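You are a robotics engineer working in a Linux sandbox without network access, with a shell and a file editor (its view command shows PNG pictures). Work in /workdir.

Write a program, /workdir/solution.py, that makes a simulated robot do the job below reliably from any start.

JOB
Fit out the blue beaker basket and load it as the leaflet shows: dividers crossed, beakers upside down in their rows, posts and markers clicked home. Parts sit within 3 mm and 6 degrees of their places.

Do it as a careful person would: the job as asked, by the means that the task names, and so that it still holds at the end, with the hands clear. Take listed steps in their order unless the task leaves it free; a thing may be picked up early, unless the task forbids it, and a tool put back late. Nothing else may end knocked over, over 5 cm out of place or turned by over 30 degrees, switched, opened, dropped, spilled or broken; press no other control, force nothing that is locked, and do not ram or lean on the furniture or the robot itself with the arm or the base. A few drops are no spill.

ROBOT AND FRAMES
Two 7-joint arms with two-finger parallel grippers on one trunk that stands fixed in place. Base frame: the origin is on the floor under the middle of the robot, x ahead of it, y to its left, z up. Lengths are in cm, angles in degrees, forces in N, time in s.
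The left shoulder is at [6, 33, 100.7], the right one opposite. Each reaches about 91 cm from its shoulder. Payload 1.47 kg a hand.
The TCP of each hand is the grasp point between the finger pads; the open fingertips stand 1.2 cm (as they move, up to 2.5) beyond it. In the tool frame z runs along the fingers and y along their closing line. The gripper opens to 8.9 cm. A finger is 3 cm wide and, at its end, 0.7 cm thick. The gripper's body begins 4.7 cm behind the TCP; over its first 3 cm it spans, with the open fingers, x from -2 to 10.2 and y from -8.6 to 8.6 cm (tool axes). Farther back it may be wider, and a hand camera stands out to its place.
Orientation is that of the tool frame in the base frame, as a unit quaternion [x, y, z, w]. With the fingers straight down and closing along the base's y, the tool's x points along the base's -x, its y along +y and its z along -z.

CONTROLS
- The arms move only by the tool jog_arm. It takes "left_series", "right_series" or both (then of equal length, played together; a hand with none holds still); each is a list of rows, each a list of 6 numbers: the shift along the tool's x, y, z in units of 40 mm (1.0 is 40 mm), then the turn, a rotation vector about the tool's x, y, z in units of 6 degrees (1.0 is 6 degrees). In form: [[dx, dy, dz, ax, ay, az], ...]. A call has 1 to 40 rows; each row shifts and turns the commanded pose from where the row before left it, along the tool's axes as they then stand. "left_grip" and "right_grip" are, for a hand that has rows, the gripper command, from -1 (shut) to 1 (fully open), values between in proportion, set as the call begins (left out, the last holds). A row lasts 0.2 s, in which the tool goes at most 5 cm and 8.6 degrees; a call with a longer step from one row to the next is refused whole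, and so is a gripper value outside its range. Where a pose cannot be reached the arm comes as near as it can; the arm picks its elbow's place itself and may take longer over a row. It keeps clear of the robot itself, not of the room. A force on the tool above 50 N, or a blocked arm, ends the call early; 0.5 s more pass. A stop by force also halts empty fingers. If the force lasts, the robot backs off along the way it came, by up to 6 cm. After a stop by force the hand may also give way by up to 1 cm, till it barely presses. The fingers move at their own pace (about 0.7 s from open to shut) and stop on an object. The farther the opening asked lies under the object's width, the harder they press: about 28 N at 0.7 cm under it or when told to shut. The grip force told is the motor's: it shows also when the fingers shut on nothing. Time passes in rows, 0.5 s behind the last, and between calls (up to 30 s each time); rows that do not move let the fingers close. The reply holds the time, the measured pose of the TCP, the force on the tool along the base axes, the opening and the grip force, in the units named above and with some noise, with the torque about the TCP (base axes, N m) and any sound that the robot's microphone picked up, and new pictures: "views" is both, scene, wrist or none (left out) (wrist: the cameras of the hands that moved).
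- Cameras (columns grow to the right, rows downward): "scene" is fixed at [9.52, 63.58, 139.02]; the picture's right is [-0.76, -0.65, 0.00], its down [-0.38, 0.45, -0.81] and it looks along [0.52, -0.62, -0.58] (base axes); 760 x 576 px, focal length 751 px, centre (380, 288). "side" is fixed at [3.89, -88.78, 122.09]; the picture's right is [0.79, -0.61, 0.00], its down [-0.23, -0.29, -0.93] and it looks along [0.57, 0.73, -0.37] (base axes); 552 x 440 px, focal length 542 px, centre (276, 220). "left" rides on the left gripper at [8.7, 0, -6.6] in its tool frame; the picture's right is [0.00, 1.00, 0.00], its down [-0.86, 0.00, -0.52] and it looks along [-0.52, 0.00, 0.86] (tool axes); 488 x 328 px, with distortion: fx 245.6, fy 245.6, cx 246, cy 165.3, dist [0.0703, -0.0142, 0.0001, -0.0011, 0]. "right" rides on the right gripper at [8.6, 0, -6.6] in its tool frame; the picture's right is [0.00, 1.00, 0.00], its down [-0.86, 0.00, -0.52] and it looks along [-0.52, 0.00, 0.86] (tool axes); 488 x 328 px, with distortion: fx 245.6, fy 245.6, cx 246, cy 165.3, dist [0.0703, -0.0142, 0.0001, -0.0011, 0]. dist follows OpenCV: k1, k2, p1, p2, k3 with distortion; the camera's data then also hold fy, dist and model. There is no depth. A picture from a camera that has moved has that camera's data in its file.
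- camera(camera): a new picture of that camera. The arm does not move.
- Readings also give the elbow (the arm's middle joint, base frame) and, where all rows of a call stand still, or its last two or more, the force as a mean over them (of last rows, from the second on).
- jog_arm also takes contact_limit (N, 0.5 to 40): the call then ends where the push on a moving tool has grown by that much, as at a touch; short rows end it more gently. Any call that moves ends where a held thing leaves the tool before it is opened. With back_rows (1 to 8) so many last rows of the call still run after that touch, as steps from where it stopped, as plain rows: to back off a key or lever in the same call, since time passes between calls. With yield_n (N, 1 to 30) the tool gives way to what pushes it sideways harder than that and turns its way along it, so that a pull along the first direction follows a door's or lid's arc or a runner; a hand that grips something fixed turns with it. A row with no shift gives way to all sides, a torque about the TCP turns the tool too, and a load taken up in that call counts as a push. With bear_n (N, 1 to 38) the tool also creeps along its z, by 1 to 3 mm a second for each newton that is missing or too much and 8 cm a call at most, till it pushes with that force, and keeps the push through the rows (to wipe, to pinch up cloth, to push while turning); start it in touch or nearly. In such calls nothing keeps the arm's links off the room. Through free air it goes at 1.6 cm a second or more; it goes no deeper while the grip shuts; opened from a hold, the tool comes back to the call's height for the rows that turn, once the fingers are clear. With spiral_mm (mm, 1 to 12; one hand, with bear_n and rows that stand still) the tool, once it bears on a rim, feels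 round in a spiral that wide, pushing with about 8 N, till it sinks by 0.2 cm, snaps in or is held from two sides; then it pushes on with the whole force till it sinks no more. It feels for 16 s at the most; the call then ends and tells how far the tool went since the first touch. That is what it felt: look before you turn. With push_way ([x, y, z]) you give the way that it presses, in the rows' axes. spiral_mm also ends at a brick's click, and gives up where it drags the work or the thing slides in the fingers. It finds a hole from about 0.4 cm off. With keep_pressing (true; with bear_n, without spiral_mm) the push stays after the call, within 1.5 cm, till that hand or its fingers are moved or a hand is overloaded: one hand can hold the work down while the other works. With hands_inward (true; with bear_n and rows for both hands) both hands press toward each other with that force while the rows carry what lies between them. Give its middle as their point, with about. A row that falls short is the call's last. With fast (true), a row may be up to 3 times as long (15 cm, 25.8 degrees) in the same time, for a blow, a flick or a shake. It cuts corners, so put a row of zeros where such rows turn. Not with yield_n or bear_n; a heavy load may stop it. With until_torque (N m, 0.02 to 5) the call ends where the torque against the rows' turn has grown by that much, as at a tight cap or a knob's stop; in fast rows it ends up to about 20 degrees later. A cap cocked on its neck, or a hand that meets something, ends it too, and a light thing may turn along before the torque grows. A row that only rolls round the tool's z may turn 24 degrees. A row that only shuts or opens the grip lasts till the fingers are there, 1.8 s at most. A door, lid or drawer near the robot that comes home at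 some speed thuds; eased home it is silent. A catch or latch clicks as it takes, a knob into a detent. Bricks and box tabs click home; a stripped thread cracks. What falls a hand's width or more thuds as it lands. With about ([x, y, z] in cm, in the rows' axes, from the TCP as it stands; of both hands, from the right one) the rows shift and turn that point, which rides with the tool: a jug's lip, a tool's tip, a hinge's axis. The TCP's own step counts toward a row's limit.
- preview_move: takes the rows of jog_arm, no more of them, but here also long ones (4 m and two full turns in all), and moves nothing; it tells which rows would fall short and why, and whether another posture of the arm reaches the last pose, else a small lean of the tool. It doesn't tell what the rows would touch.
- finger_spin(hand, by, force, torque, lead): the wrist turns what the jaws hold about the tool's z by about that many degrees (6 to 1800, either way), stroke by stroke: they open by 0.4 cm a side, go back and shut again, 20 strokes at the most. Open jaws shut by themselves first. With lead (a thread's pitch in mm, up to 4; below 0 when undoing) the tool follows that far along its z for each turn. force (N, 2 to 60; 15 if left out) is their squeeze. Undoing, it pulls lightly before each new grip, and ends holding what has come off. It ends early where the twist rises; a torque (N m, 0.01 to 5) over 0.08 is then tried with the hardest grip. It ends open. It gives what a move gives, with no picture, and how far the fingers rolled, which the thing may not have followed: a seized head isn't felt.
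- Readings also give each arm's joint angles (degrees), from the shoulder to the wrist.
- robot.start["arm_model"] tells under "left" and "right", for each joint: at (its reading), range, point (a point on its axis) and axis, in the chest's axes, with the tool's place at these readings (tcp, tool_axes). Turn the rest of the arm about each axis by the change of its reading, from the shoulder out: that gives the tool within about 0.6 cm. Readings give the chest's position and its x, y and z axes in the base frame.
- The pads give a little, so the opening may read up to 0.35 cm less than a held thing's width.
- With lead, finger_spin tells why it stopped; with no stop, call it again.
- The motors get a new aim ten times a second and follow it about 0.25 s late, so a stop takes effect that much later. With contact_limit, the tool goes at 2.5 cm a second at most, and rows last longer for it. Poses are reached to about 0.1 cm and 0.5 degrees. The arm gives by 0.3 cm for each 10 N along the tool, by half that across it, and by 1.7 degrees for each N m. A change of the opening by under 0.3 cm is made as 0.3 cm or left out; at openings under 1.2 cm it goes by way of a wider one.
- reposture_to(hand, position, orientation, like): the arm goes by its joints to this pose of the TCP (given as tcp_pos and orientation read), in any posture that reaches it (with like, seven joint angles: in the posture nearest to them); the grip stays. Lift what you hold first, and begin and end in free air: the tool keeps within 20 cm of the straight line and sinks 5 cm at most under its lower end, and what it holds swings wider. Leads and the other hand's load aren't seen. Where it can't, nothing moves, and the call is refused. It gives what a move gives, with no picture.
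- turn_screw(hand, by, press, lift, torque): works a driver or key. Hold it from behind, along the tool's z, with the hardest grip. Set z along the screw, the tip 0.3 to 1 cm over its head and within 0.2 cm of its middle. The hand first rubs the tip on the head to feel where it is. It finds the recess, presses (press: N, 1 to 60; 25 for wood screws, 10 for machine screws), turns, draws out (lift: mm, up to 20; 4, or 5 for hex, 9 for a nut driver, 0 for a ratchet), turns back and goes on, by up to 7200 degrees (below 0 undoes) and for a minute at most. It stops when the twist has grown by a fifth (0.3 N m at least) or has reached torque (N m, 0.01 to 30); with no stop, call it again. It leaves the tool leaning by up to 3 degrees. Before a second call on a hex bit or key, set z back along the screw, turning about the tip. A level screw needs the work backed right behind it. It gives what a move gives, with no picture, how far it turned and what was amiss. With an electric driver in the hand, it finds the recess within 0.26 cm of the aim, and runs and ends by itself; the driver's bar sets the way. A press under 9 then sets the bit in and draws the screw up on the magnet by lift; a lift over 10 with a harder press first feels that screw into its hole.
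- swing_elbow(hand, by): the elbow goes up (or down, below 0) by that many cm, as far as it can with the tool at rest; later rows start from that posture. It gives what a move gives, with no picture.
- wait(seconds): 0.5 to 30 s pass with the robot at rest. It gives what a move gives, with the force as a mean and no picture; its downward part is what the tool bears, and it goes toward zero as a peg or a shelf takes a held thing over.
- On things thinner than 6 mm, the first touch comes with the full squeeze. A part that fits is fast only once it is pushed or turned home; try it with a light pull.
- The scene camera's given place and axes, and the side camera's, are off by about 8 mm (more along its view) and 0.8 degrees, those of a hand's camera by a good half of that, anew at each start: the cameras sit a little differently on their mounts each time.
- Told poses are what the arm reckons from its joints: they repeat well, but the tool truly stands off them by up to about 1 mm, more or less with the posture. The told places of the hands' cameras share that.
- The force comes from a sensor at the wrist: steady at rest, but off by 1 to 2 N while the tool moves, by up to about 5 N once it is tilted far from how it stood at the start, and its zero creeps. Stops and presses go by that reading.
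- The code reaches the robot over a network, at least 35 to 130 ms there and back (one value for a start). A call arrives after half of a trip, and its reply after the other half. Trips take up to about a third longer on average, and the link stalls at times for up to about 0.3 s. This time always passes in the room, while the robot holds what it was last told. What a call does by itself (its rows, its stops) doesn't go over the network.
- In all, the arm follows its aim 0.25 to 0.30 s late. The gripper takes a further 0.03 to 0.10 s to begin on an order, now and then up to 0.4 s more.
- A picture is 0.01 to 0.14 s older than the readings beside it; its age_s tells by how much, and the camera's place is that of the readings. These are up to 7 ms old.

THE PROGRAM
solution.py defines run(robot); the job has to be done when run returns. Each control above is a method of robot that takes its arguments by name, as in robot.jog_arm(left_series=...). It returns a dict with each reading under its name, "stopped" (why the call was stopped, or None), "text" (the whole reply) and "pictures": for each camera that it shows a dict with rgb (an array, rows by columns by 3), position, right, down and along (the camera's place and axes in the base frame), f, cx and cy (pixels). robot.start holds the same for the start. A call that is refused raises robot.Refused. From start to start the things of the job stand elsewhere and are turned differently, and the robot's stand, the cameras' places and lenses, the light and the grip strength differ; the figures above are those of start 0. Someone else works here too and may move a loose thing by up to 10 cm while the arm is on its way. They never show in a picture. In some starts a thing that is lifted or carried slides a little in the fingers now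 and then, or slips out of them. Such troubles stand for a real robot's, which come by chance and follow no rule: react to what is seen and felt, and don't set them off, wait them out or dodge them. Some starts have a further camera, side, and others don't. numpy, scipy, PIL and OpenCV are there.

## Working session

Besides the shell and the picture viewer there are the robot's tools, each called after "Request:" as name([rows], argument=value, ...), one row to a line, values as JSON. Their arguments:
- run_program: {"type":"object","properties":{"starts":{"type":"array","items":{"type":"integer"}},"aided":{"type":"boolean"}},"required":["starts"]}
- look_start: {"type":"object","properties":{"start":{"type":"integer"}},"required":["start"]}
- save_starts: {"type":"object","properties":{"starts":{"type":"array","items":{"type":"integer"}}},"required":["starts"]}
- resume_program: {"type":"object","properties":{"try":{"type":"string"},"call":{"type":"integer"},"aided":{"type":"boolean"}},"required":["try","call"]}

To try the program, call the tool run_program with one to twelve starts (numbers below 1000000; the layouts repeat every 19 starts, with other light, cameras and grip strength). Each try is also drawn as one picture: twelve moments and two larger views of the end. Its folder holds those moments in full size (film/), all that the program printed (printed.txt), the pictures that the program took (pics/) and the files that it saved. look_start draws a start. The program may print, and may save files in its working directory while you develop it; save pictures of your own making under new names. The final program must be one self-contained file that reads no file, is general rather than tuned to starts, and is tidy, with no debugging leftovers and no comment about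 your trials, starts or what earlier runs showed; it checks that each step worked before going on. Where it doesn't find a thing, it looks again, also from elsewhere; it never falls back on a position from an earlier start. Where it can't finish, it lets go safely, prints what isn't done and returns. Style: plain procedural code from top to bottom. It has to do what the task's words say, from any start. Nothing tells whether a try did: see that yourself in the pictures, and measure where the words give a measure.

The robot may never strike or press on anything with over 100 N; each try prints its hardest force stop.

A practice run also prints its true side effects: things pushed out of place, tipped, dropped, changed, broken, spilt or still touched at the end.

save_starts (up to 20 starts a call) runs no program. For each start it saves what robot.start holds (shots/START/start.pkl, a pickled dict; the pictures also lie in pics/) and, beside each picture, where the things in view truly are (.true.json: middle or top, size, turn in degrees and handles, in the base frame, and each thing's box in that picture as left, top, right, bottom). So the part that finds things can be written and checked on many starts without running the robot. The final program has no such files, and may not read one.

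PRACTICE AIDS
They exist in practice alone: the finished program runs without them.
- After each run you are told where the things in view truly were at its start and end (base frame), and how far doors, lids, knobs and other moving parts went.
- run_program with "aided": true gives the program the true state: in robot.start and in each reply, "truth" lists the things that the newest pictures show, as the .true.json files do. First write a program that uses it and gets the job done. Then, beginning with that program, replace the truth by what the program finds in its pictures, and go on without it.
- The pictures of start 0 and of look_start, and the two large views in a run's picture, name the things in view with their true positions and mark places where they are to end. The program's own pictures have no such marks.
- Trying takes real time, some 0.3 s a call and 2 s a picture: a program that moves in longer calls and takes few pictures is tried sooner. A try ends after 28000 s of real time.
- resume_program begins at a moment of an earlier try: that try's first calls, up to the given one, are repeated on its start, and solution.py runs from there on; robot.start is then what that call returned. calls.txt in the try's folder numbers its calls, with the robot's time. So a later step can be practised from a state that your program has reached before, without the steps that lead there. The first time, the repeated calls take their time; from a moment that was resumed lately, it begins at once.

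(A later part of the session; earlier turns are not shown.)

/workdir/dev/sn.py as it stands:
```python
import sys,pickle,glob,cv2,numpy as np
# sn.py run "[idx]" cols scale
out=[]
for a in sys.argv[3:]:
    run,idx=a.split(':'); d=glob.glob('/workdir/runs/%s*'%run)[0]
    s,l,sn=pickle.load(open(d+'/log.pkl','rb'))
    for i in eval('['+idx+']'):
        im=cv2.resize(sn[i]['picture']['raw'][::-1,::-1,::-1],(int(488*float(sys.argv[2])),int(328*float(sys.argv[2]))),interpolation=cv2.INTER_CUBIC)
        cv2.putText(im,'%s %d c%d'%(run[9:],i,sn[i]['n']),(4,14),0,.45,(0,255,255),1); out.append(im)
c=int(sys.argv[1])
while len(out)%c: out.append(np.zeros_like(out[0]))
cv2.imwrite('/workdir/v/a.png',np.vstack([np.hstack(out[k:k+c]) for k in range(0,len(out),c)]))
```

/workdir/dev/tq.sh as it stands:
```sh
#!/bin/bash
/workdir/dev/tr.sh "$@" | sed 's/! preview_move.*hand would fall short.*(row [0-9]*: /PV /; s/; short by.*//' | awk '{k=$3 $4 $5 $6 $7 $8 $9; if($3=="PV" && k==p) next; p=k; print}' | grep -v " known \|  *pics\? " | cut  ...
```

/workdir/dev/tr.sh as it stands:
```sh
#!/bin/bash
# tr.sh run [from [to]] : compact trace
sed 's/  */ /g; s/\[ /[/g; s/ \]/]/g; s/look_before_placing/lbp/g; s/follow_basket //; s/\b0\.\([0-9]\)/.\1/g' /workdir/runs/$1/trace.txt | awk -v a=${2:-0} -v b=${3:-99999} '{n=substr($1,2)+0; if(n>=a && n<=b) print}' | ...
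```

```bash
cd /workdir && dev/tq.sh 028_start123 | cut -c1-200 | head -50; echo; dev/tq.sh 028_start116 | cut -c1-200 | head -90
```

```text
[26 46s] calibrate [52.11 10.02 73.99] -.08 mismatch 2.1
[43 72s] upright red beaker 3 [66.8 30.9 74.5] [48.4 48. 74.4] [57.6 39.5 74.4]
[43 72s] upright white beaker 3 [57.7 47.9 74.4] [48.4 31. 74.5] [66.8 47.9 74.4]
[43 72s] upright steel beaker 3 [57.6 30.9 74.5] [66.8 39.4 74.4] [48.4 39.5 74.4]
[43 72s] upright post 4 [37.7 41.1 74.6] [37.8 36.9 74.6] [37.8 45.3 74.6] [37.8 49.5 74.6]
[43 72s] upright yellow divider 2 [48. -24. 74.6] [40.2 -21.8 74.7]
[43 72s] upright white divider 2 [44.1 -22.9 74.7] [36.4 -20.8 74.7]
[43 72s] upright orange marker 1 [31.6 41.8 74.1]
[43 72s] upright green marker 1 [42.6 30.5 74.4]
[43 72s] fit settle orange marker q .93 [-0. 0. -.01 0. 0. -.01] 
[43 72s] settled [31.63 41.81 75.19] [0. 0. 1.] 
[43 72s] fit settle green marker q .88 [-.01 .1 -.36 0. 0. 5.23] 
[43 72s] settled [42.62 30.62 75.09] [-1. -.09 0.] 
[43 72s] FORGET survey green marker [42.6 30.5 75.5]
[43 72s] .86 [42.6 30.6 75.1] [-.99 -.1 -.06] 
[43 72s] .86 [42.6 30.6 75.1] [-.99 -.11 -.05] 
[43 72s] .85 [42.7 30.6 75.1] [.99 .1 .04] 
[59 128s] .84 [42.7 30.6 75.] [.99 .11 .04] 
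[59 128s] .83 [42.7 30.6 75.] [.99 .11 .02] 
[59 128s] .80 [42.6 30.6 75.1] [-.99 -.13 .02] 
[59 128s] fit settle green marker q .90 [-.01 -.03 -.04 0. 0. 5.05] 
[59 128s] settled [42.65 30.58 75.] [1. .09 0.] 
[59 128s] WORK white divider 1
[59 128s] TAKE white divider right tilt 0->0 yaw -105->-90 w .3 cost 1.0(.0) from [36.4 -20.8 77.4] to [56.1 10. 74.5]
[68 156s] fit take white divider q .91 [.02 -.1 0. 0. 0. -.1] T [-.02 -.06 .08] tilt 0/0
[70 161s] grip r .28 25.3
[76 169s] fit basket q .88 [-.04 .02 0. 0. 0. .02] T [-.08 .04 -.01] tilt 0/0
[79 170s] fit measure_in_hand white divider q .89 [-.09 -.02 .05 -.41 -.08 -.17] T [-.09 0. .13] tilt 0/1
[80 172s] glide lead r 4 err [-.03 -.08 -.05] F [.2 .5 -.3] w .28
[81 174s] glide lead r 4 err [-.04 -.05 -.1] F [-.1 .3 -.1] w .28
[82 175s] glide lead r 4 err [.03 -.01 -.14] F [.3 .4 -.2] w .28
[83 177s] glide lead r 4 err [.05 -.14 -.11] F [-.1 -1.4 -.3] w .28
[84 179s] glide lead r 4 err [.01 -.04 -.12] F [-.1 .6 -.3] w .28
[85 181s] glide lead r 7 err [.02 -.04 -.13] F [-.1 .3 .2] w .28
[86 184s] glide lead r 5 STOP err [.03 -.02 .61] F [0. .2 .8] w .28
[86 184s] SEAT True off [.03 .08 .11] F [0. .2 .8] []
[88 186s] done put None
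[88 186s] WORK white divider 1
[88 186s] TAKE white divider right tilt 0->0 yaw -105->-90 w .3 cost 1.0(.0) from [44.1 -22.9 77.4] to [48.1 10. 74.5]
[97 194s] fit take white divider q .91 [-.04 -.06 0. 0. 0. -.29] T [.03 -.02 .1] tilt 0/0
[99 200s] grip r .28 25.3
[105 208s] fit basket q .81 [.1 .13 0. 0. 0. .03] T [.01 .06 -.01] tilt 0/0
[108 209s] fit measure_in_hand white divider q .78 [-.15 .01 .01 -.39 .21 -.11] T [-.03 .07 .15] tilt 0/1
[109 210s] glide lead r 4 err [.02 -.08 -.07] F [-.1 .1 -.3] w .28
[110 213s] glide lead r 4 err [0. -.1 -.15] F [.1 .7 -.3] w .28
[111 214s] glide lead r 4 err [-.02 -.1 -.14] F [.2 0. .1] w .28
[112 216s] glide lead r 4 err [.03 -.02 -.04] F [0. 2.2 .3] w .28
[113 218s] glide lead r 4 err [.01 -.05 -.14] F [-1.7 -.2 -.4] w .28
[114 220s] glide lead r 7 err [.04 -.07 -.11] F [-.1 .6 0.] w .28
[115 222s] glide lead r 5 STOP err [.06 -.04 .61] F [0. .1 .7] w .28

[26 42s] calibrate [57.08 5.01 73.97] .16 mismatch 1.1
[43 67s] upright red beaker 3 [71.7 26. 74.5] [53.3 43. 74.4] [62.6 34.5 74.4]
[43 67s] upright white beaker 3 [62.5 43. 74.3] [53.3 26. 74.4] [71.8 43.1 74.3]
[43 67s] upright steel beaker 3 [62.5 26. 74.5] [71.8 34.5 74.4] [53.3 34.5 74.3]
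[43 67s] upright post 4 [44.2 32.4 74.6] [44. 40.8 74.6] [44.1 36.6 74.6] [43.9 45. 74.6]
[43 67s] upright yellow divider 2 [48.2 -31.9 74.6] [56.2 -31.9 74.6]
[43 67s] upright white divider 2 [52.1 -31.9 74.6] [44.2 -32. 74.6]
[43 67s] upright orange marker 1 [37.2 38.2 74.1]
[43 67s] upright green marker 1 [38.6 10. 74.]
[43 67s] fit settle orange marker q .93 [-0. 0. -0. 0. 0. -.19] 
[43 67s] settled [37.19 38.19 75.16] [0. 0. 1.] 
[43 67s] fit settle green marker q .93 [-0. -0. -0. 0. 0. .14] 
[43 67s] settled [38.59 9.99 75.1] [0. 0. 1.] 
[43 67s] WORK white divider 1
[43 67s] TAKE white divider right tilt 0->0 yaw -90->-90 w .3 cost 1.2(.0) from [44.2 -32. 77.3] to [61.1 5. 74.5]
[51 101s] fit take white divider q .89 [-.09 -.01 0. 0. 0. .14] T [-.14 -.08 .02] tilt 0/0
[53 106s] grip r .29 24.9
[58 113s] ! jog_arm {'stopped': 'the held thing left the tool'}
[58 113s] glide follow r STOP err [-3.43 -7.68 .1] F [-.2 -.1 -.5] w .0
[58 113s] travel carry right ng left the tool; the commanded pose is now the measured one [61.08 5.05 87.24]
[58 113s] TROUBLE put lost
[58 113s] SAY white divider: lost
[60 116s] FORGET recover white divider [57.6 -2.7 86.3]
[77 143s] fit basket q .80 [.03 .01 0. 0. 0. 0.] T [-.04 .02 -.03] tilt 0/0
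[77 143s] fit basket q .80 [-0. -0. 0. 0. 0. -0.] T [-.04 .02 -.03] tilt 0/0
[91 170s] FORGET check_known yellow divider [56.2 -31.9 77.3]
[91 170s] upright yellow divider 1
[91 170s] upright white divider 1
[91 170s] .23 [56.9 -26.7 84.8] [-.07 .88 -.48] T [.66 5.18 7.49] tilt 3/118
[91 170s] .22 [56.8 -26.4 85.2] [.05 -.89 .46] T [.65 5.48 7.86] tilt 3/63
[91 170s] .22 [56.9 -26.5 85.] [.07 -.89 .46] T [.65 5.42 7.69] tilt 3/63
[103 202s] .50 [56.3 -36.8 77.5] [.05 -.01 1.] T [.05 -4.9 .21] tilt 3/3
[103 202s] .50 [56.3 -36.1 77.5] [-.05 .01 -1.] T [.05 -4.2 .23] tilt 3/177
[103 202s] .49 [56.2 -35.9 77.5] [.05 -.01 1.] T [.05 -3.99 .23] tilt 3/3
[103 202s] openings .60 [.05 -.01 1.]
[103 202s] openings .98 [-.05 .01 -1.]
[103 202s] settled [56.25 -36.8 77.51] [-.05 .01 -1.] T [.05 -4.9 .21] tilt 3/177
[103 202s] .67 [56.6 -10.2 79.1] [.99 -.16 .02] T [.07 -.05 .12] tilt 89/89
[103 202s] .67 [56.6 -10.2 79.1] [.99 -.16 .02] T [.07 -.05 .11] tilt 89/89
[103 202s] .67 [56.6 -10.2 79.1] [.99 -.16 .02] T [.07 -.05 .11] tilt 89/89
[119 246s] .68 [56.6 -10.3 79.1] [.99 -.16 .03] T [.06 -.06 .09] tilt 89/88
[119 246s] .68 [56.6 -10.3 79.1] [.99 -.16 .03] T [.06 -.06 .09] tilt 89/88
[119 246s] .68 [56.6 -10.3 79.1] [.99 -.16 .03] T [.06 -.06 .09] tilt 89/88
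[119 246s] openings 15.38 [.99 -.16 .03]
[119 246s] openings -5.60 [-.99 .16 -.03]
[119 246s] settled [56.56 -10.26 79.09] [.99 -.16 .03] T [.06 -.06 .09] tilt 89/88
[119 246s] WORK white divider 2
[119 246s] TAKE white divider left tilt 6->6 yaw -99->-99 w 5.4 cost 2.0(.8) from [56.6 -10.3 79.1] to relay
[127 279s] fit take white divider q .88 [-.11 .09 .02 -.21 .49 -.06] T [-.06 .03 .1] tilt 89/88
[129 285s] grip l 5.37 28.4
[130 287s] PASS False (np.float64(.8), array([3.24, -.75, 2.7]), array([-.57, 0. , 3.62]))
[138 301s] fit measure_in_hand white divider q .87 [-.04 0. -.09 -.17 .76 .26] T [-.02 -.05 .01] tilt 50/50
[140 306s] grip r .29 24.8
[145 316s] done hand_over None
[149 321s] fit basket q .85 [-.05 -.02 0. 0. 0. 0.] T [-.09 0. -.03] tilt 0/0
[152 328s] fit measure_in_hand white divider q .92 [-0. -.05 .09 -.39 -.29 .16] T [-.02 .03 .02] tilt 0/1
[153 330s] glide lead r 4 err [.24 -.11 -.09] F [-.1 0. -.7] w .29
[154 332s] glide lead r 4 err [.23 -.08 -.05] F [0. -.3 -.9] w .29
[155 333s] glide lead r 4 STOP err [.25 -.07 .51] F [-.3 -.5 -.9] w .29
[155 333s] SEAT False off [.27 -.22 4.46] F [-.3 -.5 -.9] []
[158 335s] fit basket q .86 [-.03 -0. 0. 0. 0. .04] T [-.12 0. -.03] tilt 0/0
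[161 336s] fit measure_in_hand white divider q .93 [.01 -.02 -.01 -.25 .54 -.04] T [-.08 -.07 .07] tilt 0/1
[162 338s] glide lead r 4 err [-.02 .03 0.] F [.1 -.2 -.7] w .29
[163 340s] glide lead r 4 err [-.05 0. -.04] F [-.1 -.3 -.6] w .29
[164 341s] glide lead r 4 err [-.01 -.02 .04] F [-.1 -.1 -.6] w .29
[165 344s] glide lead r 4 err [-.04 -.09 .01] F [-.1 -.5 -.7] w .29
[166 345s] glide lead r 4 err [-0. -.07 .02] F [0. -.4 -.6] w .29
[167 348s] glide lead r 7 err [-.04 -.11 .08] F [0. 1.6 -.3] w .29
[168 350s] glide lead r 5 STOP err [.04 -.16 .59] F [-.3 -.6 .3] w .29
[168 350s] SEAT True off [.01 .19 .09] F [-.3 -.6 .3] []
[170 353s] done put None
[170 353s] WORK white divider 1
[170 353s] TAKE white divider right tilt 0->0 yaw -90->-90 w .3 cost 1.3(.0) from [52.2 -32.1 77.3] to [53. 5. 74.5]
[179 361s] fit take white divider q .92 [-.11 -.05 0. 0. 0. .2] T [-.1 -.22 .02] tilt 0/0
[181 366s] grip r .29 24.8
[187 374s] fit basket q .87 [.03 .29 0. 0. 0. .23] T [-.09 -.01 -.03] tilt 0/0
[190 375s] fit measure_in_hand white divider q .82 [-.3 -.04 .01 -.23 -.1 .03] T [-.02 .05 0.] tilt 0/0
[191 376s] glide lead r 4 err [-.15 .04 .03] F [.2 -.4 -.9] w .29
[192 378s] glide lead r 4 err [-.1 .04 0.] F [.1 -.3 -.6] w .29
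[193 380s] glide lead r 4 STOP err [-.1 -.03 0.] F [-.1 -1.4 -1.2] w .29
[193 380s] SEAT False off [-.09 .13 3.95] F [-.1 -1.4 -1.2] []
[196 382s] fit basket q .88 [-.04 .04 0. 0. 0. .02] T [-.13 .02 -.03] tilt 0/0
[199 383s] fit measure_in_hand white divider q .84 [.02 -.03 -.63 -.27 -.37 -.03] T [-.12 .04 .09] tilt 0/0
[200 385s] glide lead r 4 err [.05 .02 -0.] F [-.1 0. -1.1] w .29
[201 387s] glide lead r 4 err [.08 -0. .11] F [-.1 -.2 -.7] w .29
[202 388s] glide lead r 4 err [.02 .09 .05] F [0. .6 -.4] w .29
[203 391s] glide lead r 4 err [.05 .01 .12] F [0. -.1 -1.] w .29
[204 393s] glide lead r 4 STOP err [.06 -.03 .37] F [.1 -.8 -.6] w .29
[204 393s] SEAT False off [.05 -.28 3.69] F [.1 -.8 -.6] []
[207 395s] fit basket q .86 [-.02 -.48 0. 0. 0. .5] T [-.15 .04 -.03] tilt 0/0
```

```bash
cd /workdir && dev/tq.sh 028_start116 | cut -c1-170 | sed -n '90,260p' | grep -v "glide lead" 
```

```text
[207 395s] fit basket q .86 [-.02 -.48 0. 0. 0. .5] T [-.15 .04 -.03] tilt 0/0
[210 396s] fit measure_in_hand white divider q .84 [-.02 -.02 .01 -.33 .18 -.03] T [-.09 .05 .07] tilt 1/0
[213 401s] SEAT False off [.13 .33 4.56] F [0. -.2 -.5] []
[216 402s] fit basket q .85 [.03 .03 0. 0. 0. -.04] T [-.11 .07 -.03] tilt 0/0
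[219 404s] fit measure_in_hand white divider q .83 [-.01 0. .04 -.15 -.16 .03] T [-.17 .13 .1] tilt 1/0
[226 416s] SEAT True off [-.07 -.08 .11] F [.2 -.4 -.2] []
[228 419s] done put None
[228 419s] WORK yellow divider 1
[228 419s] TAKE yellow divider right tilt 2->2 yaw -90->-90 w .3 cost 6.2(.3) from [56.3 -36.8 77.5] to relay
[238 434s] fit take yellow divider q .41 [-.22 .02 0. -.07 -.16 -1.16] T [-.06 -4.89 .21] tilt 0/177
[240 439s] grip r .29 25.6
[241 441s] PASS False None
[241 441s] PASS True (np.float64(.9), array([-.08, -0. , 1.8]), array([7.58, -.69, 2.7]))
[251 460s] fit measure_in_hand yellow divider q .57 [.05 -.01 -.24 -.02 14.73 .18] T [3.37 2.79 1.2] tilt 37/143
[251 460s] fit measure_in_hand yellow divider q .34 [.01 -.01 .25 -.29 1.25 -.31] T [1.76 2.12 -.06] tilt 37/147
[253 467s] grip l 5.39 27.2
[258 478s] done hand_over None
[258 478s] PASS False (np.float64(.0), array([7.55, -.63, 2.7]), array([-0. , 0. , 3.75]))
[267 495s] fit measure_in_hand yellow divider q .80 [-.01 -.01 .02 -.07 .63 -.16] T [-3.68 2.05 2.06] tilt 135/45
[269 500s] grip r .29 25.4
[273 508s] done hand_over None
[278 519s] fit basket q .85 [.05 -.31 0. 0. 0. .03] T [-.06 -.03 -.03] tilt 0/0
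[281 523s] fit measure_in_hand yellow divider q .51 [-.26 -0. .18 -.18 .15 .07] T [4.5 .05 .02] tilt 180/0
[281 523s] fit measure_in_hand yellow divider q .19 [-.18 .01 -.33 -.11 -.64 -.15] T [3.46 .06 2.64] tilt 180/44
[283 531s] SEAT False off [.1 .08 3.08] F [.1 -.4 0.] []
[286 533s] fit basket q .87 [-.03 -.03 0. 0. 0. .09] T [-.09 -.06 -.03] tilt 0/0
[289 534s] fit measure_in_hand yellow divider q .47 [-.03 -0. .04 -.11 4.19 .07] T [4.38 .06 -.2] tilt 176/4
[289 534s] fit measure_in_hand yellow divider q .24 [.09 -.01 -.2 -.09 1.9 -.01] T [3.08 .03 -.33] tilt 176/31
[291 540s] SEAT False off [.14 .03 3.07] F [-.1 .2 -.2] []
[294 542s] fit basket q .88 [-0. .01 0. 0. 0. -.06] T [-.09 -.05 -.03] tilt 0/0
[297 543s] fit measure_in_hand yellow divider q .49 [.07 -.02 0. .05 4.17 .12] T [4.41 .04 -.25] tilt 176/4
[297 543s] fit measure_in_hand yellow divider q .19 [.03 -0. .04 -.05 -.52 -.05] T [3.45 .05 2.26] tilt 176/41
[299 550s] SEAT False off [-.03 -.07 3.06] F [.1 0. .6] []
[302 552s] fit basket q .88 [.03 .03 0. 0. 0. .05] T [-.07 -.02 -.03] tilt 0/0
[305 553s] fit measure_in_hand yellow divider q .51 [.06 .01 .03 .02 3.89 -.07] T [4.46 -.01 -.27] tilt 176/3
[305 553s] fit measure_in_hand yellow divider q .25 [-.75 .02 .83 -.17 -3.39 -.39] T [1.73 -.02 3.25] tilt 176/35
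[307 559s] SEAT False off [.1 -.05 3.02] F [.2 -.2 -.4] []
[310 561s] fit basket q .81 [0. -.01 0. 0. 0. -.04] T [-.07 -.03 -.03] tilt 0/0
[312 561s] fit measure_in_hand yellow divider q .47 [-.01 .01 .06 -.02 4.59 -.02] T [4.4 .01 -.2] tilt 176/4
[312 561s] fit measure_in_hand yellow divider q .22 [-.01 .01 .34 -.06 -2.61 -.12] T [2.48 -.03 2.79] tilt 176/30
[314 568s] SEAT False off [0. -.05 3.04] F [0. -.1 -.2] []
[317 570s] fit basket q .89 [-.03 -.01 0. 0. 0. .04] T [-.09 -.04 -.03] tilt 0/0
[320 571s] fit measure_in_hand yellow divider q .48 [.07 .01 .05 -.02 4.84 -.02] T [4.42 .01 -.3] tilt 175/4
[320 571s] fit measure_in_hand yellow divider q .20 [-.03 .02 -.13 -.04 -4.16 -.15] T [3.11 .01 1.85] tilt 175/22
[322 577s] SEAT False off [-.11 -.01 3.53] F [.4 -.4 -.1] []
[322 577s] TROUBLE put not seated
[322 577s] SAY yellow divider: not seated
[333 599s] FORGET recover yellow divider [56.1 -36.8 83.6]
[352 641s] fit basket q .81 [.05 .02 0. 0. 0. .05] T [-.04 -.02 -.03] tilt 0/0
[352 641s] fit basket q .81 [-0. 0. 0. 0. 0. 0.] T [-.04 -.02 -.03] tilt 0/0
[364 668s] upright yellow divider 1
[364 668s] .74 [50.2 -37. 82.3] [-.25 .01 -.97] T [.01 -.11 .09] tilt 165/165
[364 668s] .73 [50.2 -37. 82.3] [-.25 .01 -.97] T [.01 -.11 .09] tilt 165/165
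[364 668s] .73 [50.2 -37. 82.3] [-.25 .01 -.97] T [.01 -.1 .09] tilt 165/165
[375 696s] .76 [50.2 -37. 82.2] [.25 -.01 .97] T [-.01 -.1 .05] tilt 165/15
[375 696s] .76 [50.2 -37. 82.2] [.25 -.01 .97] T [-.01 -.1 .05] tilt 165/15
[375 696s] .76 [50.2 -37. 82.2] [.25 -.01 .97] T [-.01 -.1 .05] tilt 165/15
[375 696s] openings -1.15 [.25 -.01 .97]
[375 696s] openings 6.99 [-.25 .01 -.97]
[375 696s] settled [50.19 -37. 82.25] [-.25 .01 -.97] T [-.01 -.1 .05] tilt 165/165
[375 696s] WORK yellow divider 2
[375 696s] TAKE yellow divider right tilt 30->30 yaw -179->-179 w .3 cost 5.0(1.6) from [50.2 -37. 82.2] to relay
[380 708s] fit take yellow divider q .92 [-.04 .05 -0. .05 .04 .07] T [-.05 -.05 .04] tilt 165/165
[382 714s] grip r .29 25.4
[383 715s] PASS False (np.float64(2.3), array([4.21, -0. , .43]), array([.67, 0. , 5.37]))
[392 728s] fit measure_in_hand yellow divider q .67 [.11 .02 .16 -.24 1.26 .34] T [-.01 -.07 .02] tilt 82/84
[394 733s] grip l .33 25.8
[398 740s] done hand_over None
[403 748s] fit basket q .85 [-.1 .08 0. 0. 0. -.09] T [-.14 .06 -.03] tilt 0/0
[406 752s] fit measure_in_hand yellow divider q .91 [.09 .01 .14 -.02 1.44 .12] T [-.08 -.04 .05] tilt 1/1
[408 758s] SEAT False off [.11 .01 3.] F [.1 .4 .4] []
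[411 760s] fit basket q .85 [.15 -.01 0. 0. 0. .03] T [-.09 .05 -.03] tilt 0/0
[414 762s] fit measure_in_hand yellow divider q .93 [.07 -.01 .03 -.01 3.87 .15] T [-.13 .05 .05] tilt 3/3
[417 771s] SEAT True off [-.16 .06 .05] F [-.1 -.2 1.6] []
[419 773s] done put None
[419 773s] WORK yellow divider 1
[419 773s] TAKE yellow divider right tilt 0->0 yaw 89->-179 w .3 cost .7(.0) from [48.1 -31.8 77.3] to [57.1 8.7 74.5]
[428 786s] fit take yellow divider q .68 [-.13 -.03 0. 0. 0. 1.04] T [.02 -.07 .02] tilt 3/0
[430 791s] grip r .29 25.0
[437 800s] fit basket q .79 [.09 .05 0. 0. 0. -.01] T [-0. .01 -.03] tilt 0/0
[440 801s] fit measure_in_hand yellow divider q .83 [.05 -0. .03 -.02 -.07 .39] T [.07 -.01 -.05] tilt 0/0
[443 811s] SEAT True off [-.02 -.02 .03] F [.1 -1.2 -.5] []
[445 813s] done put None
[445 813s] WORK red beaker 1
[445 813s] TAKE red beaker left tilt 5->5 yaw -40->-69 w 5.0 cost .4(.0) from [71.7 26. 79.2] to [65.4 -3.2 74.5]
[454 826s] fit take red beaker q .92 [-.01 -.02 0. 0. 0. 0.] T [-.13 -.01 .04] tilt 180/180
[456 832s] grip l 4.99 27.8
[462 840s] fit basket q .72 [-.2 -.12 0. 0. 0. .19] T [-.2 -.12 -.03] tilt 0/0
[462 840s] fit measure_in_hand red beaker q .70 [.02 -.02 -.07 -.07 -.44 .01] T [-.11 -.03 .02] tilt 180/179
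[465 845s] SEAT True off [-.05 -.06 .16] F [-.2 -.7 1.3] []
[468 848s] fit basket q .71 [0. .01 0. 0. 0. -.11] T [-.2 -.11 -.03] tilt 0/0
[468 848s] fit finish red beaker q .69 [-.05 -.12 0. 0. 0. 0.] T [-.07 -.16 -.08] tilt 180/180
[468 848s] done put None
[468 848s] WORK red beaker 1
[468 848s] TAKE red beaker left tilt 0->0 yaw -40->-69 w 5.0 cost .3(.0) from [62.4 34.4 79.1] to [65.1 4.8 74.5]
[473 853s] fit take red beaker q .91 [.14 -.06 0. 0. 0. 0.] T [-.05 -.15 -.09] tilt 180/180
[475 858s] grip l 4.95 27.6
[481 866s] fit basket q .73 [.03 -.02 0. 0. 0. -.02] T [-.16 -.13 -.03] tilt 0/0
[481 866s] fit measure_in_hand red beaker q .76 [-.02 -.03 .06 -.34 .41 .01] T [-.08 -.1 .02] tilt 180/180
[484 872s] SEAT True off [-.01 -0. .07] F [-.3 -.4 1.6] []
[487 874s] fit basket q .73 [.01 -.02 0. 0. 0. .05] T [-.15 -.15 -.03] tilt 0/0
[487 874s] fit finish red beaker q .74 [.03 -.05 0. 0. 0. 0.] T [-.05 -.14 -.08] tilt 180/180
[487 874s] done put None
[487 874s] WORK red beaker 1
[487 874s] TAKE red beaker left tilt 0->0 yaw -30->-59 w 5.0 cost .3(.0) from [53.2 42.8 79.1] to [65. 12.8 74.5]
[492 879s] fit take red beaker q .91 [.17 .1 0. 0. 0. 0.] T [-.03 -.1 -.09] tilt 180/180
[494 885s] grip l 4.95 28.1
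[500 893s] fit basket q .78 [-.01 .03 0. 0. 0. -.04] T [-.16 -.12 -.03] tilt 0/0
[500 893s] fit measure_in_hand red beaker q .77 [-.01 -.03 .08 -.35 .26 0.] T [-.06 -.03 .12] tilt 180/180
[503 899s] SEAT True off [-.02 -.05 .08] F [-.1 -.4 1.5] []
[506 902s] fit basket q .77 [.06 0. 0. 0. 0. -0.] T [-.1 -.12 -.03] tilt 0/0
[506 902s] fit finish red beaker q .71 [.05 .01 0. 0. 0. 0.] T [-.06 -.05 -.08] tilt 180/180
[506 902s] done put None
[506 902s] WORK white beaker 1
[506 902s] TAKE white beaker left tilt 0->0 yaw -50->-79 w 5.0 cost .7(.0) from [53.3 26. 78.7] to [57.3 -3.5 74.5]
[511 906s] fit take white beaker q .72 [.01 -.06 0. 0. 0. 0.] T [-.06 -.06 -.02] tilt 180/180
[513 911s] grip l 4.93 27.6
[519 919s] fit basket q .76 [-.15 .08 0. 0. 0. .04] T [-.24 -.04 -.03] tilt 0/0
[519 919s] fit measure_in_hand white beaker q .59 [-.01 -.04 .07 -.32 .07 .01] T [-.13 -.03 .05] tilt 180/180
[522 924s] SEAT True off [.07 -.01 .11] F [-.1 -.4 1.8] []
[525 927s] fit basket q .75 [.04 -.06 0. 0. 0. -0.] T [-.2 -.1 -.03] tilt 0/0
[525 927s] fit finish white beaker q .58 [-.01 -.03 0. 0. 0. 0.] T [-.12 -.12 -.08] tilt 180/180
[525 927s] done put None
[525 927s] WORK white beaker 1
[525 927s] TAKE white beaker left tilt 0->0 yaw -30->-69 w 5.0 cost .8(.0) from [62.4 43.1 78.6] to [57. 4.6 74.5]
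[531 933s] fit take white beaker q .84 [.22 -.3 0. 0. 0. 0.] T [0. -.18 -.11] tilt 180/180
[533 939s] grip l 4.99 27.9
[539 947s] fit basket q .75 [.03 -0. 0. 0. 0. -.11] T [-.17 -.1 -.03] tilt 0/0
```

```bash
cd /workdir && dev/tq.sh 028_start123 | cut -c1-170 | grep -A40 "WORK green" | head -70; dev/tq.sh 028_start112 | cut -c1-170 | grep -B6 -A45 "red beaker: lost" | grep -v "glide lead" | head -80
```

```text
[517 836s] WORK green marker 1
[517 836s] TAKE green marker left tilt 0->0 yaw -175->-30 w 2.0 cost 2.8(.4) from [42.7 30.6 75.] to [49.6 38.9 75.4]
[524 849s] fit take green marker q .82 [-.06 -.01 -0. -.01 .01 .29] 
[525 853s] glide take l 4 STOP err [-.06 -.04 .39] F [-.6 -.2 1.3] w 3.28
[526 855s] grip l 1.96 28.2
[530 862s] fit measure_in_hand green marker q .80 [-.06 .01 .11 .01 -.09 -.01] 
[531 866s] glide lead l 3 STOP err [-.15 .03 1.06] F [.1 -.1 .3] w 1.96
[533 869s] TROUBLE set_down laid down
[533 869s] SAY green marker: laid down
[533 869s] FORGET recover green marker [48.5 39.5 75.5]
[553 912s] fit basket q .54 [-.04 -.01 0. 0. 0. -.09] T [-.12 -.02 -.01] tilt 0/0
[553 912s] fit basket q .54 [0. 0. 0. 0. 0. 0.] T [-.12 -.02 -.01] tilt 0/0
[564 936s] .77 [48.6 39.6 75.4] [-.86 .5 .02] 
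[564 936s] .77 [48.6 39.6 75.4] [.88 -.48 -.01] 
[564 936s] .76 [48.6 39.6 75.4] [.88 -.47 -.02] 
[580 971s] .88 [48.6 39.6 75.5] [-.87 .5 -.01] 
[580 971s] .87 [48.6 39.6 75.5] [-.87 .5 -.01] 
[580 971s] .87 [48.6 39.6 75.5] [-.87 .5 -.01] 
[580 971s] fit settle green marker q .93 [0. 0. .01 0. 0. .39] 
[580 971s] settled [48.58 39.58 75.49] [-.87 .49 0.] 
[580 971s] WORK green marker 2
[580 971s] TAKE green marker left tilt 49->40 yaw 150->19 w 2.0 cost 5.3(.5) from [48.6 39.6 75.5] to [38.8 17.1 77.]
[587 982s] fit take green marker q .88 [-.06 .03 .01 .02 .03 -.09] 
[589 988s] grip l 2.0 28.1
[595 998s] fit basket q .87 [-.03 -.04 0. 0. 0. -.12] T [-.14 -.05 -.01] tilt 0/0
[595 998s] fit measure_in_hand green marker q .71 [.19 0. -.19 .02 1.87 -0.] 
[595 998s] overhang .00
[596 999s] glide lead l 4 err [-.07 .07 -.05] F [-.1 0. .6] w 2.0
[597 1002s] glide lead l 10 STOP err [-.06 .09 .72] F [-.3 .1 .6] w 2.0
[597 1002s] SEAT False off [-.06 .08 1.02] F [-.3 .1 .6] []
[600 1003s] fit basket q .87 [-.02 -.02 0. 0. 0. -.12] T [-.16 -.08 -.01] tilt 0/0
[600 1003s] fit measure_in_hand green marker q .76 [.12 0. .02 .02 .06 0.] 
[600 1003s] overhang .00
[601 1005s] glide lead l 4 err [-.01 -.07 -0.] F [-.3 0. .6] w 2.0
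[602 1008s] glide lead l 10 err [.05 -.05 -.02] F [3.2 -.4 -.1] w 1.96
[603 1009s] glide click_home l err [-.03 -.07 .24] F [-1.6 1.8 10.1] w 1.96
[604 1011s] ! jog_arm {'heard': 'snap'}
[604 1011s] glide click_home l err [.09 -.06 .52] F [-1.4 3.4 17.4] w 1.96
[604 1011s] SEAT True off [.2 -.01 -.05] F [-1.4 3.4 17.4] ['snap']
[607 1015s] done put None
[607 1015s] WORK red beaker 2
[607 1015s] TAKE red beaker left tilt 0->0 yaw 49->48 w 5.0 cost .1(.0) from [60.5 1.4 79.2] to [60.3 1.4 74.5]
[613 1021s] fit take red beaker q .78 [.07 .04 0. 0. 0. -0.] T [-.01 .02 -.06] tilt 180/180
[615 1027s] grip l 4.76 27.8
[620 1031s] fit basket q .53 [.05 .07 0. 0. 0. .28] T [-.01 -.01 -.01] tilt 0/0
[620 1031s] fit measure_in_hand red beaker q .92 [-.01 .02 -.04 .17 .21 .01] T [-.02 .03 -.05] tilt 180/180
[621 1032s] glide lead l 4 err [-.06 -0. -.07] F [-.3 .1 -.4] w 4.76
[622 1035s] glide lead l 4 err [-.06 .03 -.01] F [-.3 -.2 -.4] w 4.76
[623 1037s] glide lead l 3 STOP err [-.01 -0. .72] F [-.4 0. .6] w 4.76
[623 1037s] SEAT True off [-.02 -.03 .02] F [-.4 0. .6] ['snap']
[626 1040s] fit basket q .57 [.02 .04 0. 0. 0. -.01] T [.01 .03 -.01] tilt 0/0
[626 1040s] fit finish red beaker q .78 [-.02 .01 0. 0. 0. 0.] T [-.03 .03 -.06] tilt 180/180
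[626 1040s] done put None
[643 1071s] fit basket q .53 [.01 -.02 0. 0. 0. .04] T [.02 .01 -.01] tilt 0/0
[645 1076s] SAY The basket is fitted out and loaded.
[645 1076s] ERR mm 1 1 1 1 1 2 1 2 1 1 1 1 1 1 - - 1
[262 442s] fit take red beaker q .91 [-.06 -.09 0. 0. 0. -0.] T [-.12 -.06 -.02] tilt 180/180
[264 449s] grip l 4.96 24.9
[267 452s] ! jog_arm {'stopped': 'the held thing left the tool'}
[267 452s] glide follow l STOP err [.16 .09 .05] F [.5 0. .1] w .84
[267 452s] travel carry left ng left the tool; the commanded pose is now the measured one [70.05 -4.49 90.34]
[267 452s] TROUBLE put lost
[267 452s] SAY red beaker: lost
[269 456s] FORGET recover red beaker [66.5 23.8 88.2]
[285 486s] fit basket q .72 [.08 -.02 0. 0. 0. -.01] T [-0. -.06 .03] tilt 0/0
[285 486s] fit basket q .72 [0. 0. 0. 0. 0. -0.] T [-0. -.06 .03] tilt 0/0
[301 523s] upright red beaker 1 [66.2 24.5 74.5]
[301 523s] WORK red beaker 2
[301 523s] TAKE red beaker left tilt 15->15 yaw 150->131 w 5.0 cost .7(.0) from [66.2 24.5 79.2] to [70.3 -4.5 74.5]
[306 530s] fit take red beaker q .16 [-.24 -.16 0. 0. 0. 0.] T [1.89 1.94 0.] tilt 180/180
[306 530s] TROUBLE take not where it was seen
[306 530s] SAY red beaker: not where it was seen
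[306 530s] FORGET recover red beaker [66. 24.3 79.2]
[323 561s] fit basket q .76 [-.02 .02 0. 0. 0. -.07] T [-.02 -.05 .03] tilt 0/0
[323 561s] fit basket q .75 [-0. 0. 0. 0. 0. 0.] T [-.02 -.05 .03] tilt 0/0
[340 601s] upright red beaker 1 [64.1 22.4 74.5]
[340 601s] WORK red beaker 3
[340 601s] TAKE red beaker left tilt 15->15 yaw 170->141 w 5.0 cost .7(.0) from [57.1 32. 79.2] to [70.3 -4.5 74.5]
[345 607s] fit take red beaker q .90 [.02 -.07 0. 0. 0. 0.] T [-.02 -.1 .03] tilt 180/180
[347 613s] grip l 4.88 24.9
[353 621s] fit basket q .75 [-.08 -.04 0. 0. 0. .15] T [-.1 -.08 .03] tilt 0/0
[353 621s] fit measure_in_hand red beaker q .56 [-.01 .03 -.05 .4 -.21 0.] T [-0. -.01 .12] tilt 180/180
[360 632s] SEAT True off [.02 -.07 .12] F [0. 0. .3] []
[363 635s] fit basket q .70 [-.01 .03 0. 0. 0. -.21] T [-.1 -.05 .03] tilt 0/0
[363 635s] fit finish red beaker q .63 [-.03 .04 0. 0. 0. 0.] T [-.02 -.07 -.02] tilt 180/180
[363 635s] done put None
[363 635s] WORK red beaker 1
[363 635s] TAKE red beaker left tilt 5->5 yaw 160->151 w 5.0 cost 1.3(.0) from [64.1 22.4 79.2] to [70.1 3.5 74.5]
[368 640s] fit take red beaker q .82 [-.03 -.04 0. 0. 0. 0.] T [-.07 -.04 .02] tilt 180/180
[370 646s] grip l 4.88 24.2
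[377 653s] fit basket q .57 [.05 -.02 0. 0. 0. .19] T [-.05 -.08 .03] tilt 0/0
[377 653s] fit measure_in_hand red beaker q .73 [-0. .02 -.16 .26 .07 -0.] T [-.12 -.1 .03] tilt 179/179
[380 659s] SEAT True off [.04 .04 .06] F [.3 -.3 0.] []
[383 661s] fit basket q .57 [.01 .03 0. 0. 0. -.01] T [-.04 -.05 .03] tilt 0/0
[383 661s] fit finish red beaker q .56 [-.07 .03 0. 0. 0. 0.] T [-.08 -.03 -.02] tilt 180/180
[383 661s] done put None
[383 661s] WORK white beaker 1
[383 661s] TAKE white beaker right tilt 5->5 yaw -120->-139 w 5.0 cost .9(.0) from [57.7 15. 78.7] to [62.3 -12.7 74.5]
```

```bash
cd /workdir && dev/tr.sh 028_start116 60 104 | cut -c1-170 | head -50; python dev/sn.py 3 1.0 028_start116:14,15,16,17,18,19,20,21,22
```

```text
[60 116s] FORGET recover white divider [57.6 -2.7 86.3]
[77 143s] pics look_again [12, 13, 14, 15]
[77 143s] fit basket q .80 [.03 .01 0. 0. 0. 0.] T [-.04 .02 -.03] tilt 0/0
[77 143s] fit basket q .80 [-0. -0. 0. 0. 0. -0.] T [-.04 .02 -.03] tilt 0/0
[91 170s] pics look_around [16, 17, 18, 19]
[91 170s] known red beaker q .90 b .99 [71.7 26. 79.3] T [-.14 .01 .06] tilt 180/180
[91 170s] known red beaker q .76 b .93 [53.2 42.8 79.1] T [-.21 -.2 -.09] tilt 180/180
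[91 170s] known red beaker q .87 b .97 [62.6 34.6 79.1] T [-.03 .08 -.1] tilt 180/180
[91 170s] known white beaker q .71 b .91 [53.3 26. 78.7] T [-.07 .02 0.] tilt 180/180
[91 170s] known steel beaker q .78 b .96 [62.6 26. 78.3] T [-.03 .02 .06] tilt 180/180
[91 170s] known steel beaker q .59 b .95 [71.8 34.6 78.2] T [-.02 .08 .01] tilt 180/180
[91 170s] known steel beaker q .71 b .90 [53.3 34.7 78.2] T [-.1 .19 -.04] tilt 180/180
[91 170s] known post q .71 b .97 [44.2 31.9 79.1] 
[91 170s] known post q .61 b .96 [44.1 36.2 79.1] 
[91 170s] known yellow divider q .72 b .91 [48.2 -32. 77.3] T [.1 -.06 .01] tilt 0/0
[91 170s] known yellow divider q .22 b .62 [56.2 -32.1 77.3] T [.05 -.21 -.03] tilt 3/0
[91 170s] FORGET check_known yellow divider [56.2 -31.9 77.3]
[91 170s] known white divider q .62 b .98 [52.2 -32.1 77.3] T [.1 -.17 .02] tilt 2/0
[91 170s] known orange marker q .79 b .81 [37.1 38.2 75.2] 
[91 170s] known green marker q .93 b .98 [38.6 10. 75.1] 
[91 170s] upright yellow divider 1
[91 170s] upright white divider 1
[91 170s] fallen yellow divider pics [16, 17, 18, 19, 12, 13, 14, 15] near [56.2 -31.9 77.3] 22
[91 170s] .23 [56.9 -26.7 84.8] [-.07 .88 -.48] T [.66 5.18 7.49] tilt 3/118
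[91 170s] .22 [56.8 -26.4 85.2] [.05 -.89 .46] T [.65 5.48 7.86] tilt 3/63
[91 170s] .22 [56.9 -26.5 85.] [.07 -.89 .46] T [.65 5.42 7.69] tilt 3/63
[103 202s] pics look_around [20, 21, 22]
[103 202s] fallen yellow divider pics [20, 21, 22, 16, 18, 19] near [56.9 -26.7 84.8] 15.4
[103 202s] .50 [56.3 -36.8 77.5] [.05 -.01 1.] T [.05 -4.9 .21] tilt 3/3
[103 202s] .50 [56.3 -36.1 77.5] [-.05 .01 -1.] T [.05 -4.2 .23] tilt 3/177
[103 202s] .49 [56.2 -35.9 77.5] [.05 -.01 1.] T [.05 -3.99 .23] tilt 3/3
[103 202s] openings .60 [.05 -.01 1.]
[103 202s] openings .98 [-.05 .01 -1.]
[103 202s] settled [56.25 -36.8 77.51] [-.05 .01 -1.] T [.05 -4.9 .21] tilt 3/177
[103 202s] fallen white divider pics [16, 17, 18, 19, 12, 13, 14, 15] near [57.6 -2.7 86.3] 22
[103 202s] .67 [56.6 -10.2 79.1] [.99 -.16 .02] T [.07 -.05 .12] tilt 89/89
[103 202s] .67 [56.6 -10.2 79.1] [.99 -.16 .02] T [.07 -.05 .11] tilt 89/89
[103 202s] .67 [56.6 -10.2 79.1] [.99 -.16 .02] T [.07 -.05 .11] tilt 89/89
```

View /workdir/v/a.png

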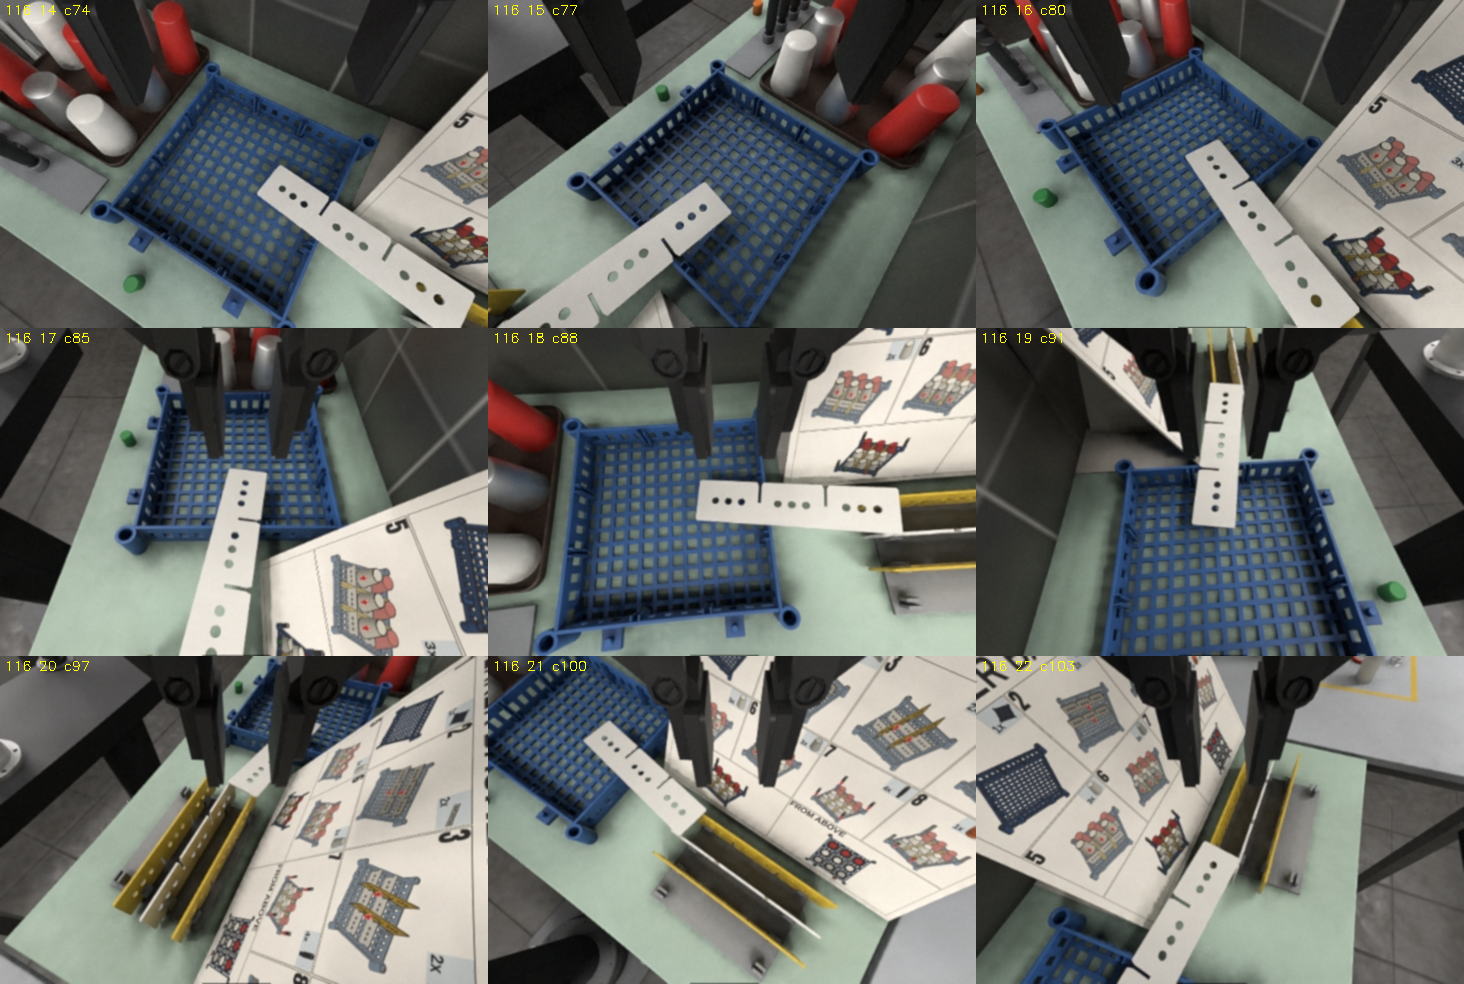

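```bash
cd /workdir && cat dev/off2.py; sed -n 1,40p dev/off.py
```

```text
exec(open('dev/off.py').read())
def runlog(run):
    return pickle.load(open(glob.glob('/workdir/runs/%s*'%run)[0]+'/log.pkl','rb'))
def restore(L,i):
    """job and picture as at snap i"""
    s,l,sn=L; e=sn[i]
    job={'readings':dict(s),'held':{h:None for h in HANDS},'balance':e['balance'],'mount':e['mount'],'heard':'','places':places(),'failed':{h:[] for h in HANDS},'stances':{},'last seen':{},'chance':np.random.default_rng(0)}
    for n,k,r in l[:e['n']]: job['readings'].update(r)
    job['shoulder']={h:np.array(s["chest position"]) + s["arm_model"][h]["point"][1] for h in HANDS}
    job['aim']={h:tool(job,h) for h in HANDS}
    job['things']=[]
    for kind,pose,held,placed,*views in e['things']:
        t=new_thing(kind,pose); job['things'].append(t)
        if views and views[0] is not None: t['fallen']=True
        if kind=='basket': job['basket']=t; job['level']=pose[2,3]; job['centre']=pose[:3,3]
        if kind=='table': job['table']=t
        if placed: min([p for p in job['places'] if p['kind']==kind],key=lambda p:np.linalg.norm(goal_of(job,p)[:3,3]-pose[:3,3]))['thing']=t
        if held:
            h=min(HANDS,key=lambda h:np.linalg.norm(tool(job,h)[:3,3]-pose[:3,3])); job['held'][h]=t; t['in hand']=inverse(tool(job,h))@pose
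    return job,picture_at(L,i,job)
def picture_at(L,i,job):
    e=L[2][i]; p=dict(e['picture']); p['raw']=p['raw'].astype(np.float32)
    p['own']=[new_thing('fingers',p['tool'],finger_shape(round(e['width'][p['camera']],1)))] if 'tool' in p else []
    develop(job,p); p['truth']=e['truth']; return p
def at_call(L,n): return next(i for i,e in enumerate(L[2]) if e['n']>=n)
def stats(t,truth):
    k={'post':'stacking post'}.get(t['kind'],t['kind']); m=apply(t['pose'],(0,0,HEIGHT[t['kind']]/2))
    c=[x for x in truth if x['name']==k]
    if not c: return ''
    x=min(c,key=lambda x:np.linalg.norm(m-x['centre'])); return 'err %s lean %.0f/%s'%(m-x['centre'],lean(t['pose']),x['tilt'])
import sys,glob,pickle,time,os
os.chdir('/workdir')
for f in sorted(x[:-3] for x in os.listdir('src') if x.endswith('.py')): exec(compile(open(f'src/{f}.py').read(),f'src/{f}.py','exec'))
np.set_printoptions(suppress=True,linewidth=200,precision=2)
RUNS=sorted(glob.glob('runs/00[56]_*'))
def load(d):
    s,l=pickle.load(open(d+'/log.pkl','rb'))
    job={'readings':dict(s),'things':[],'held':{h:None for h in HANDS},'balance':{},'heard':'','start':s}
    job['mount']={h:inverse(tool(job,h))@told_pose(s['pictures'][h]) for h in HANDS}
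    job['shoulder']={h:np.array(s["chest position"]) + s["arm_model"][h]["point"][1] for h in HANDS}
    job['first']=[new_picture(job,c,p) for c,p in s['pictures'].items()]
    pics=[]
    for n,k,r in l:
        job['readings'].update(r)
        for c,p in (r.get('pictures') or {}).items():
            pics.append(new_picture(job,c,p)); pics[-1]['truth']=r.get('truth')
    return job,pics,s['truth']
def true_things(truth):
    out=[]
    for t in truth:
        k={'beaker basket':'basket','stacking post':'post'}.get(t['name'],t['name'])
        p=shift(t['centre'][0],t['centre'][1],t['foot_top_z'][0])@turn('z',t['yaw']+(90 if k=='basket' else 0))
        if k=='basket': p=p@shift(.35)
        out.append(new_thing(k,p))
    return out
def px(picture,X):
    flat=flatten(apply(inverse(picture['pose']),X)); k1,k2,p1,p2,k3=picture['dist']; x,y=flat.T; r=x*x+y*y; g=1+r*(k1+r*(k2+r*k3))
    return np.c_[x*g+2*p1*x*y+p2*(r+2*x*x),y*g+p1*(r+2*y*y)+2*p2*x*y]*picture['focal']+picture['centre']
def overlay(picture,things,allthings=None,S=2,meas=True):
    im=cv2.resize(np.clip(picture['rgb'],0,255).astype(np.uint8),None,fx=S,fy=S,interpolation=cv2.INTER_CUBIC)
    for t in things:
        if t['kind']=='wall': continue
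        if t['kind']=='fingers':
            P=outline(t,{**picture,'own':[]},[])[0]; g=np.ones(len(P)); off=0*g
        else: P,N,off,g=measure(t,picture,allthings or things,2)
        for (u,v),o,q in zip((px(picture,P)+.5)*S-.5,off,g):
            cv2.circle(im,(int(round(u)),int(round(v))),0 if S<3 else 1,(0,255,0) if q>.25 and abs(o)<1 else (255,255,0) if q>.25 else (255,0,255),-1)
    return im
def show(ims,cols,name='v/a.png',rot=True):
    ims=[np.ascontiguousarray(i[::-1,::-1,::-1] if rot else i[:,:,::-1]) for i in ims]
```

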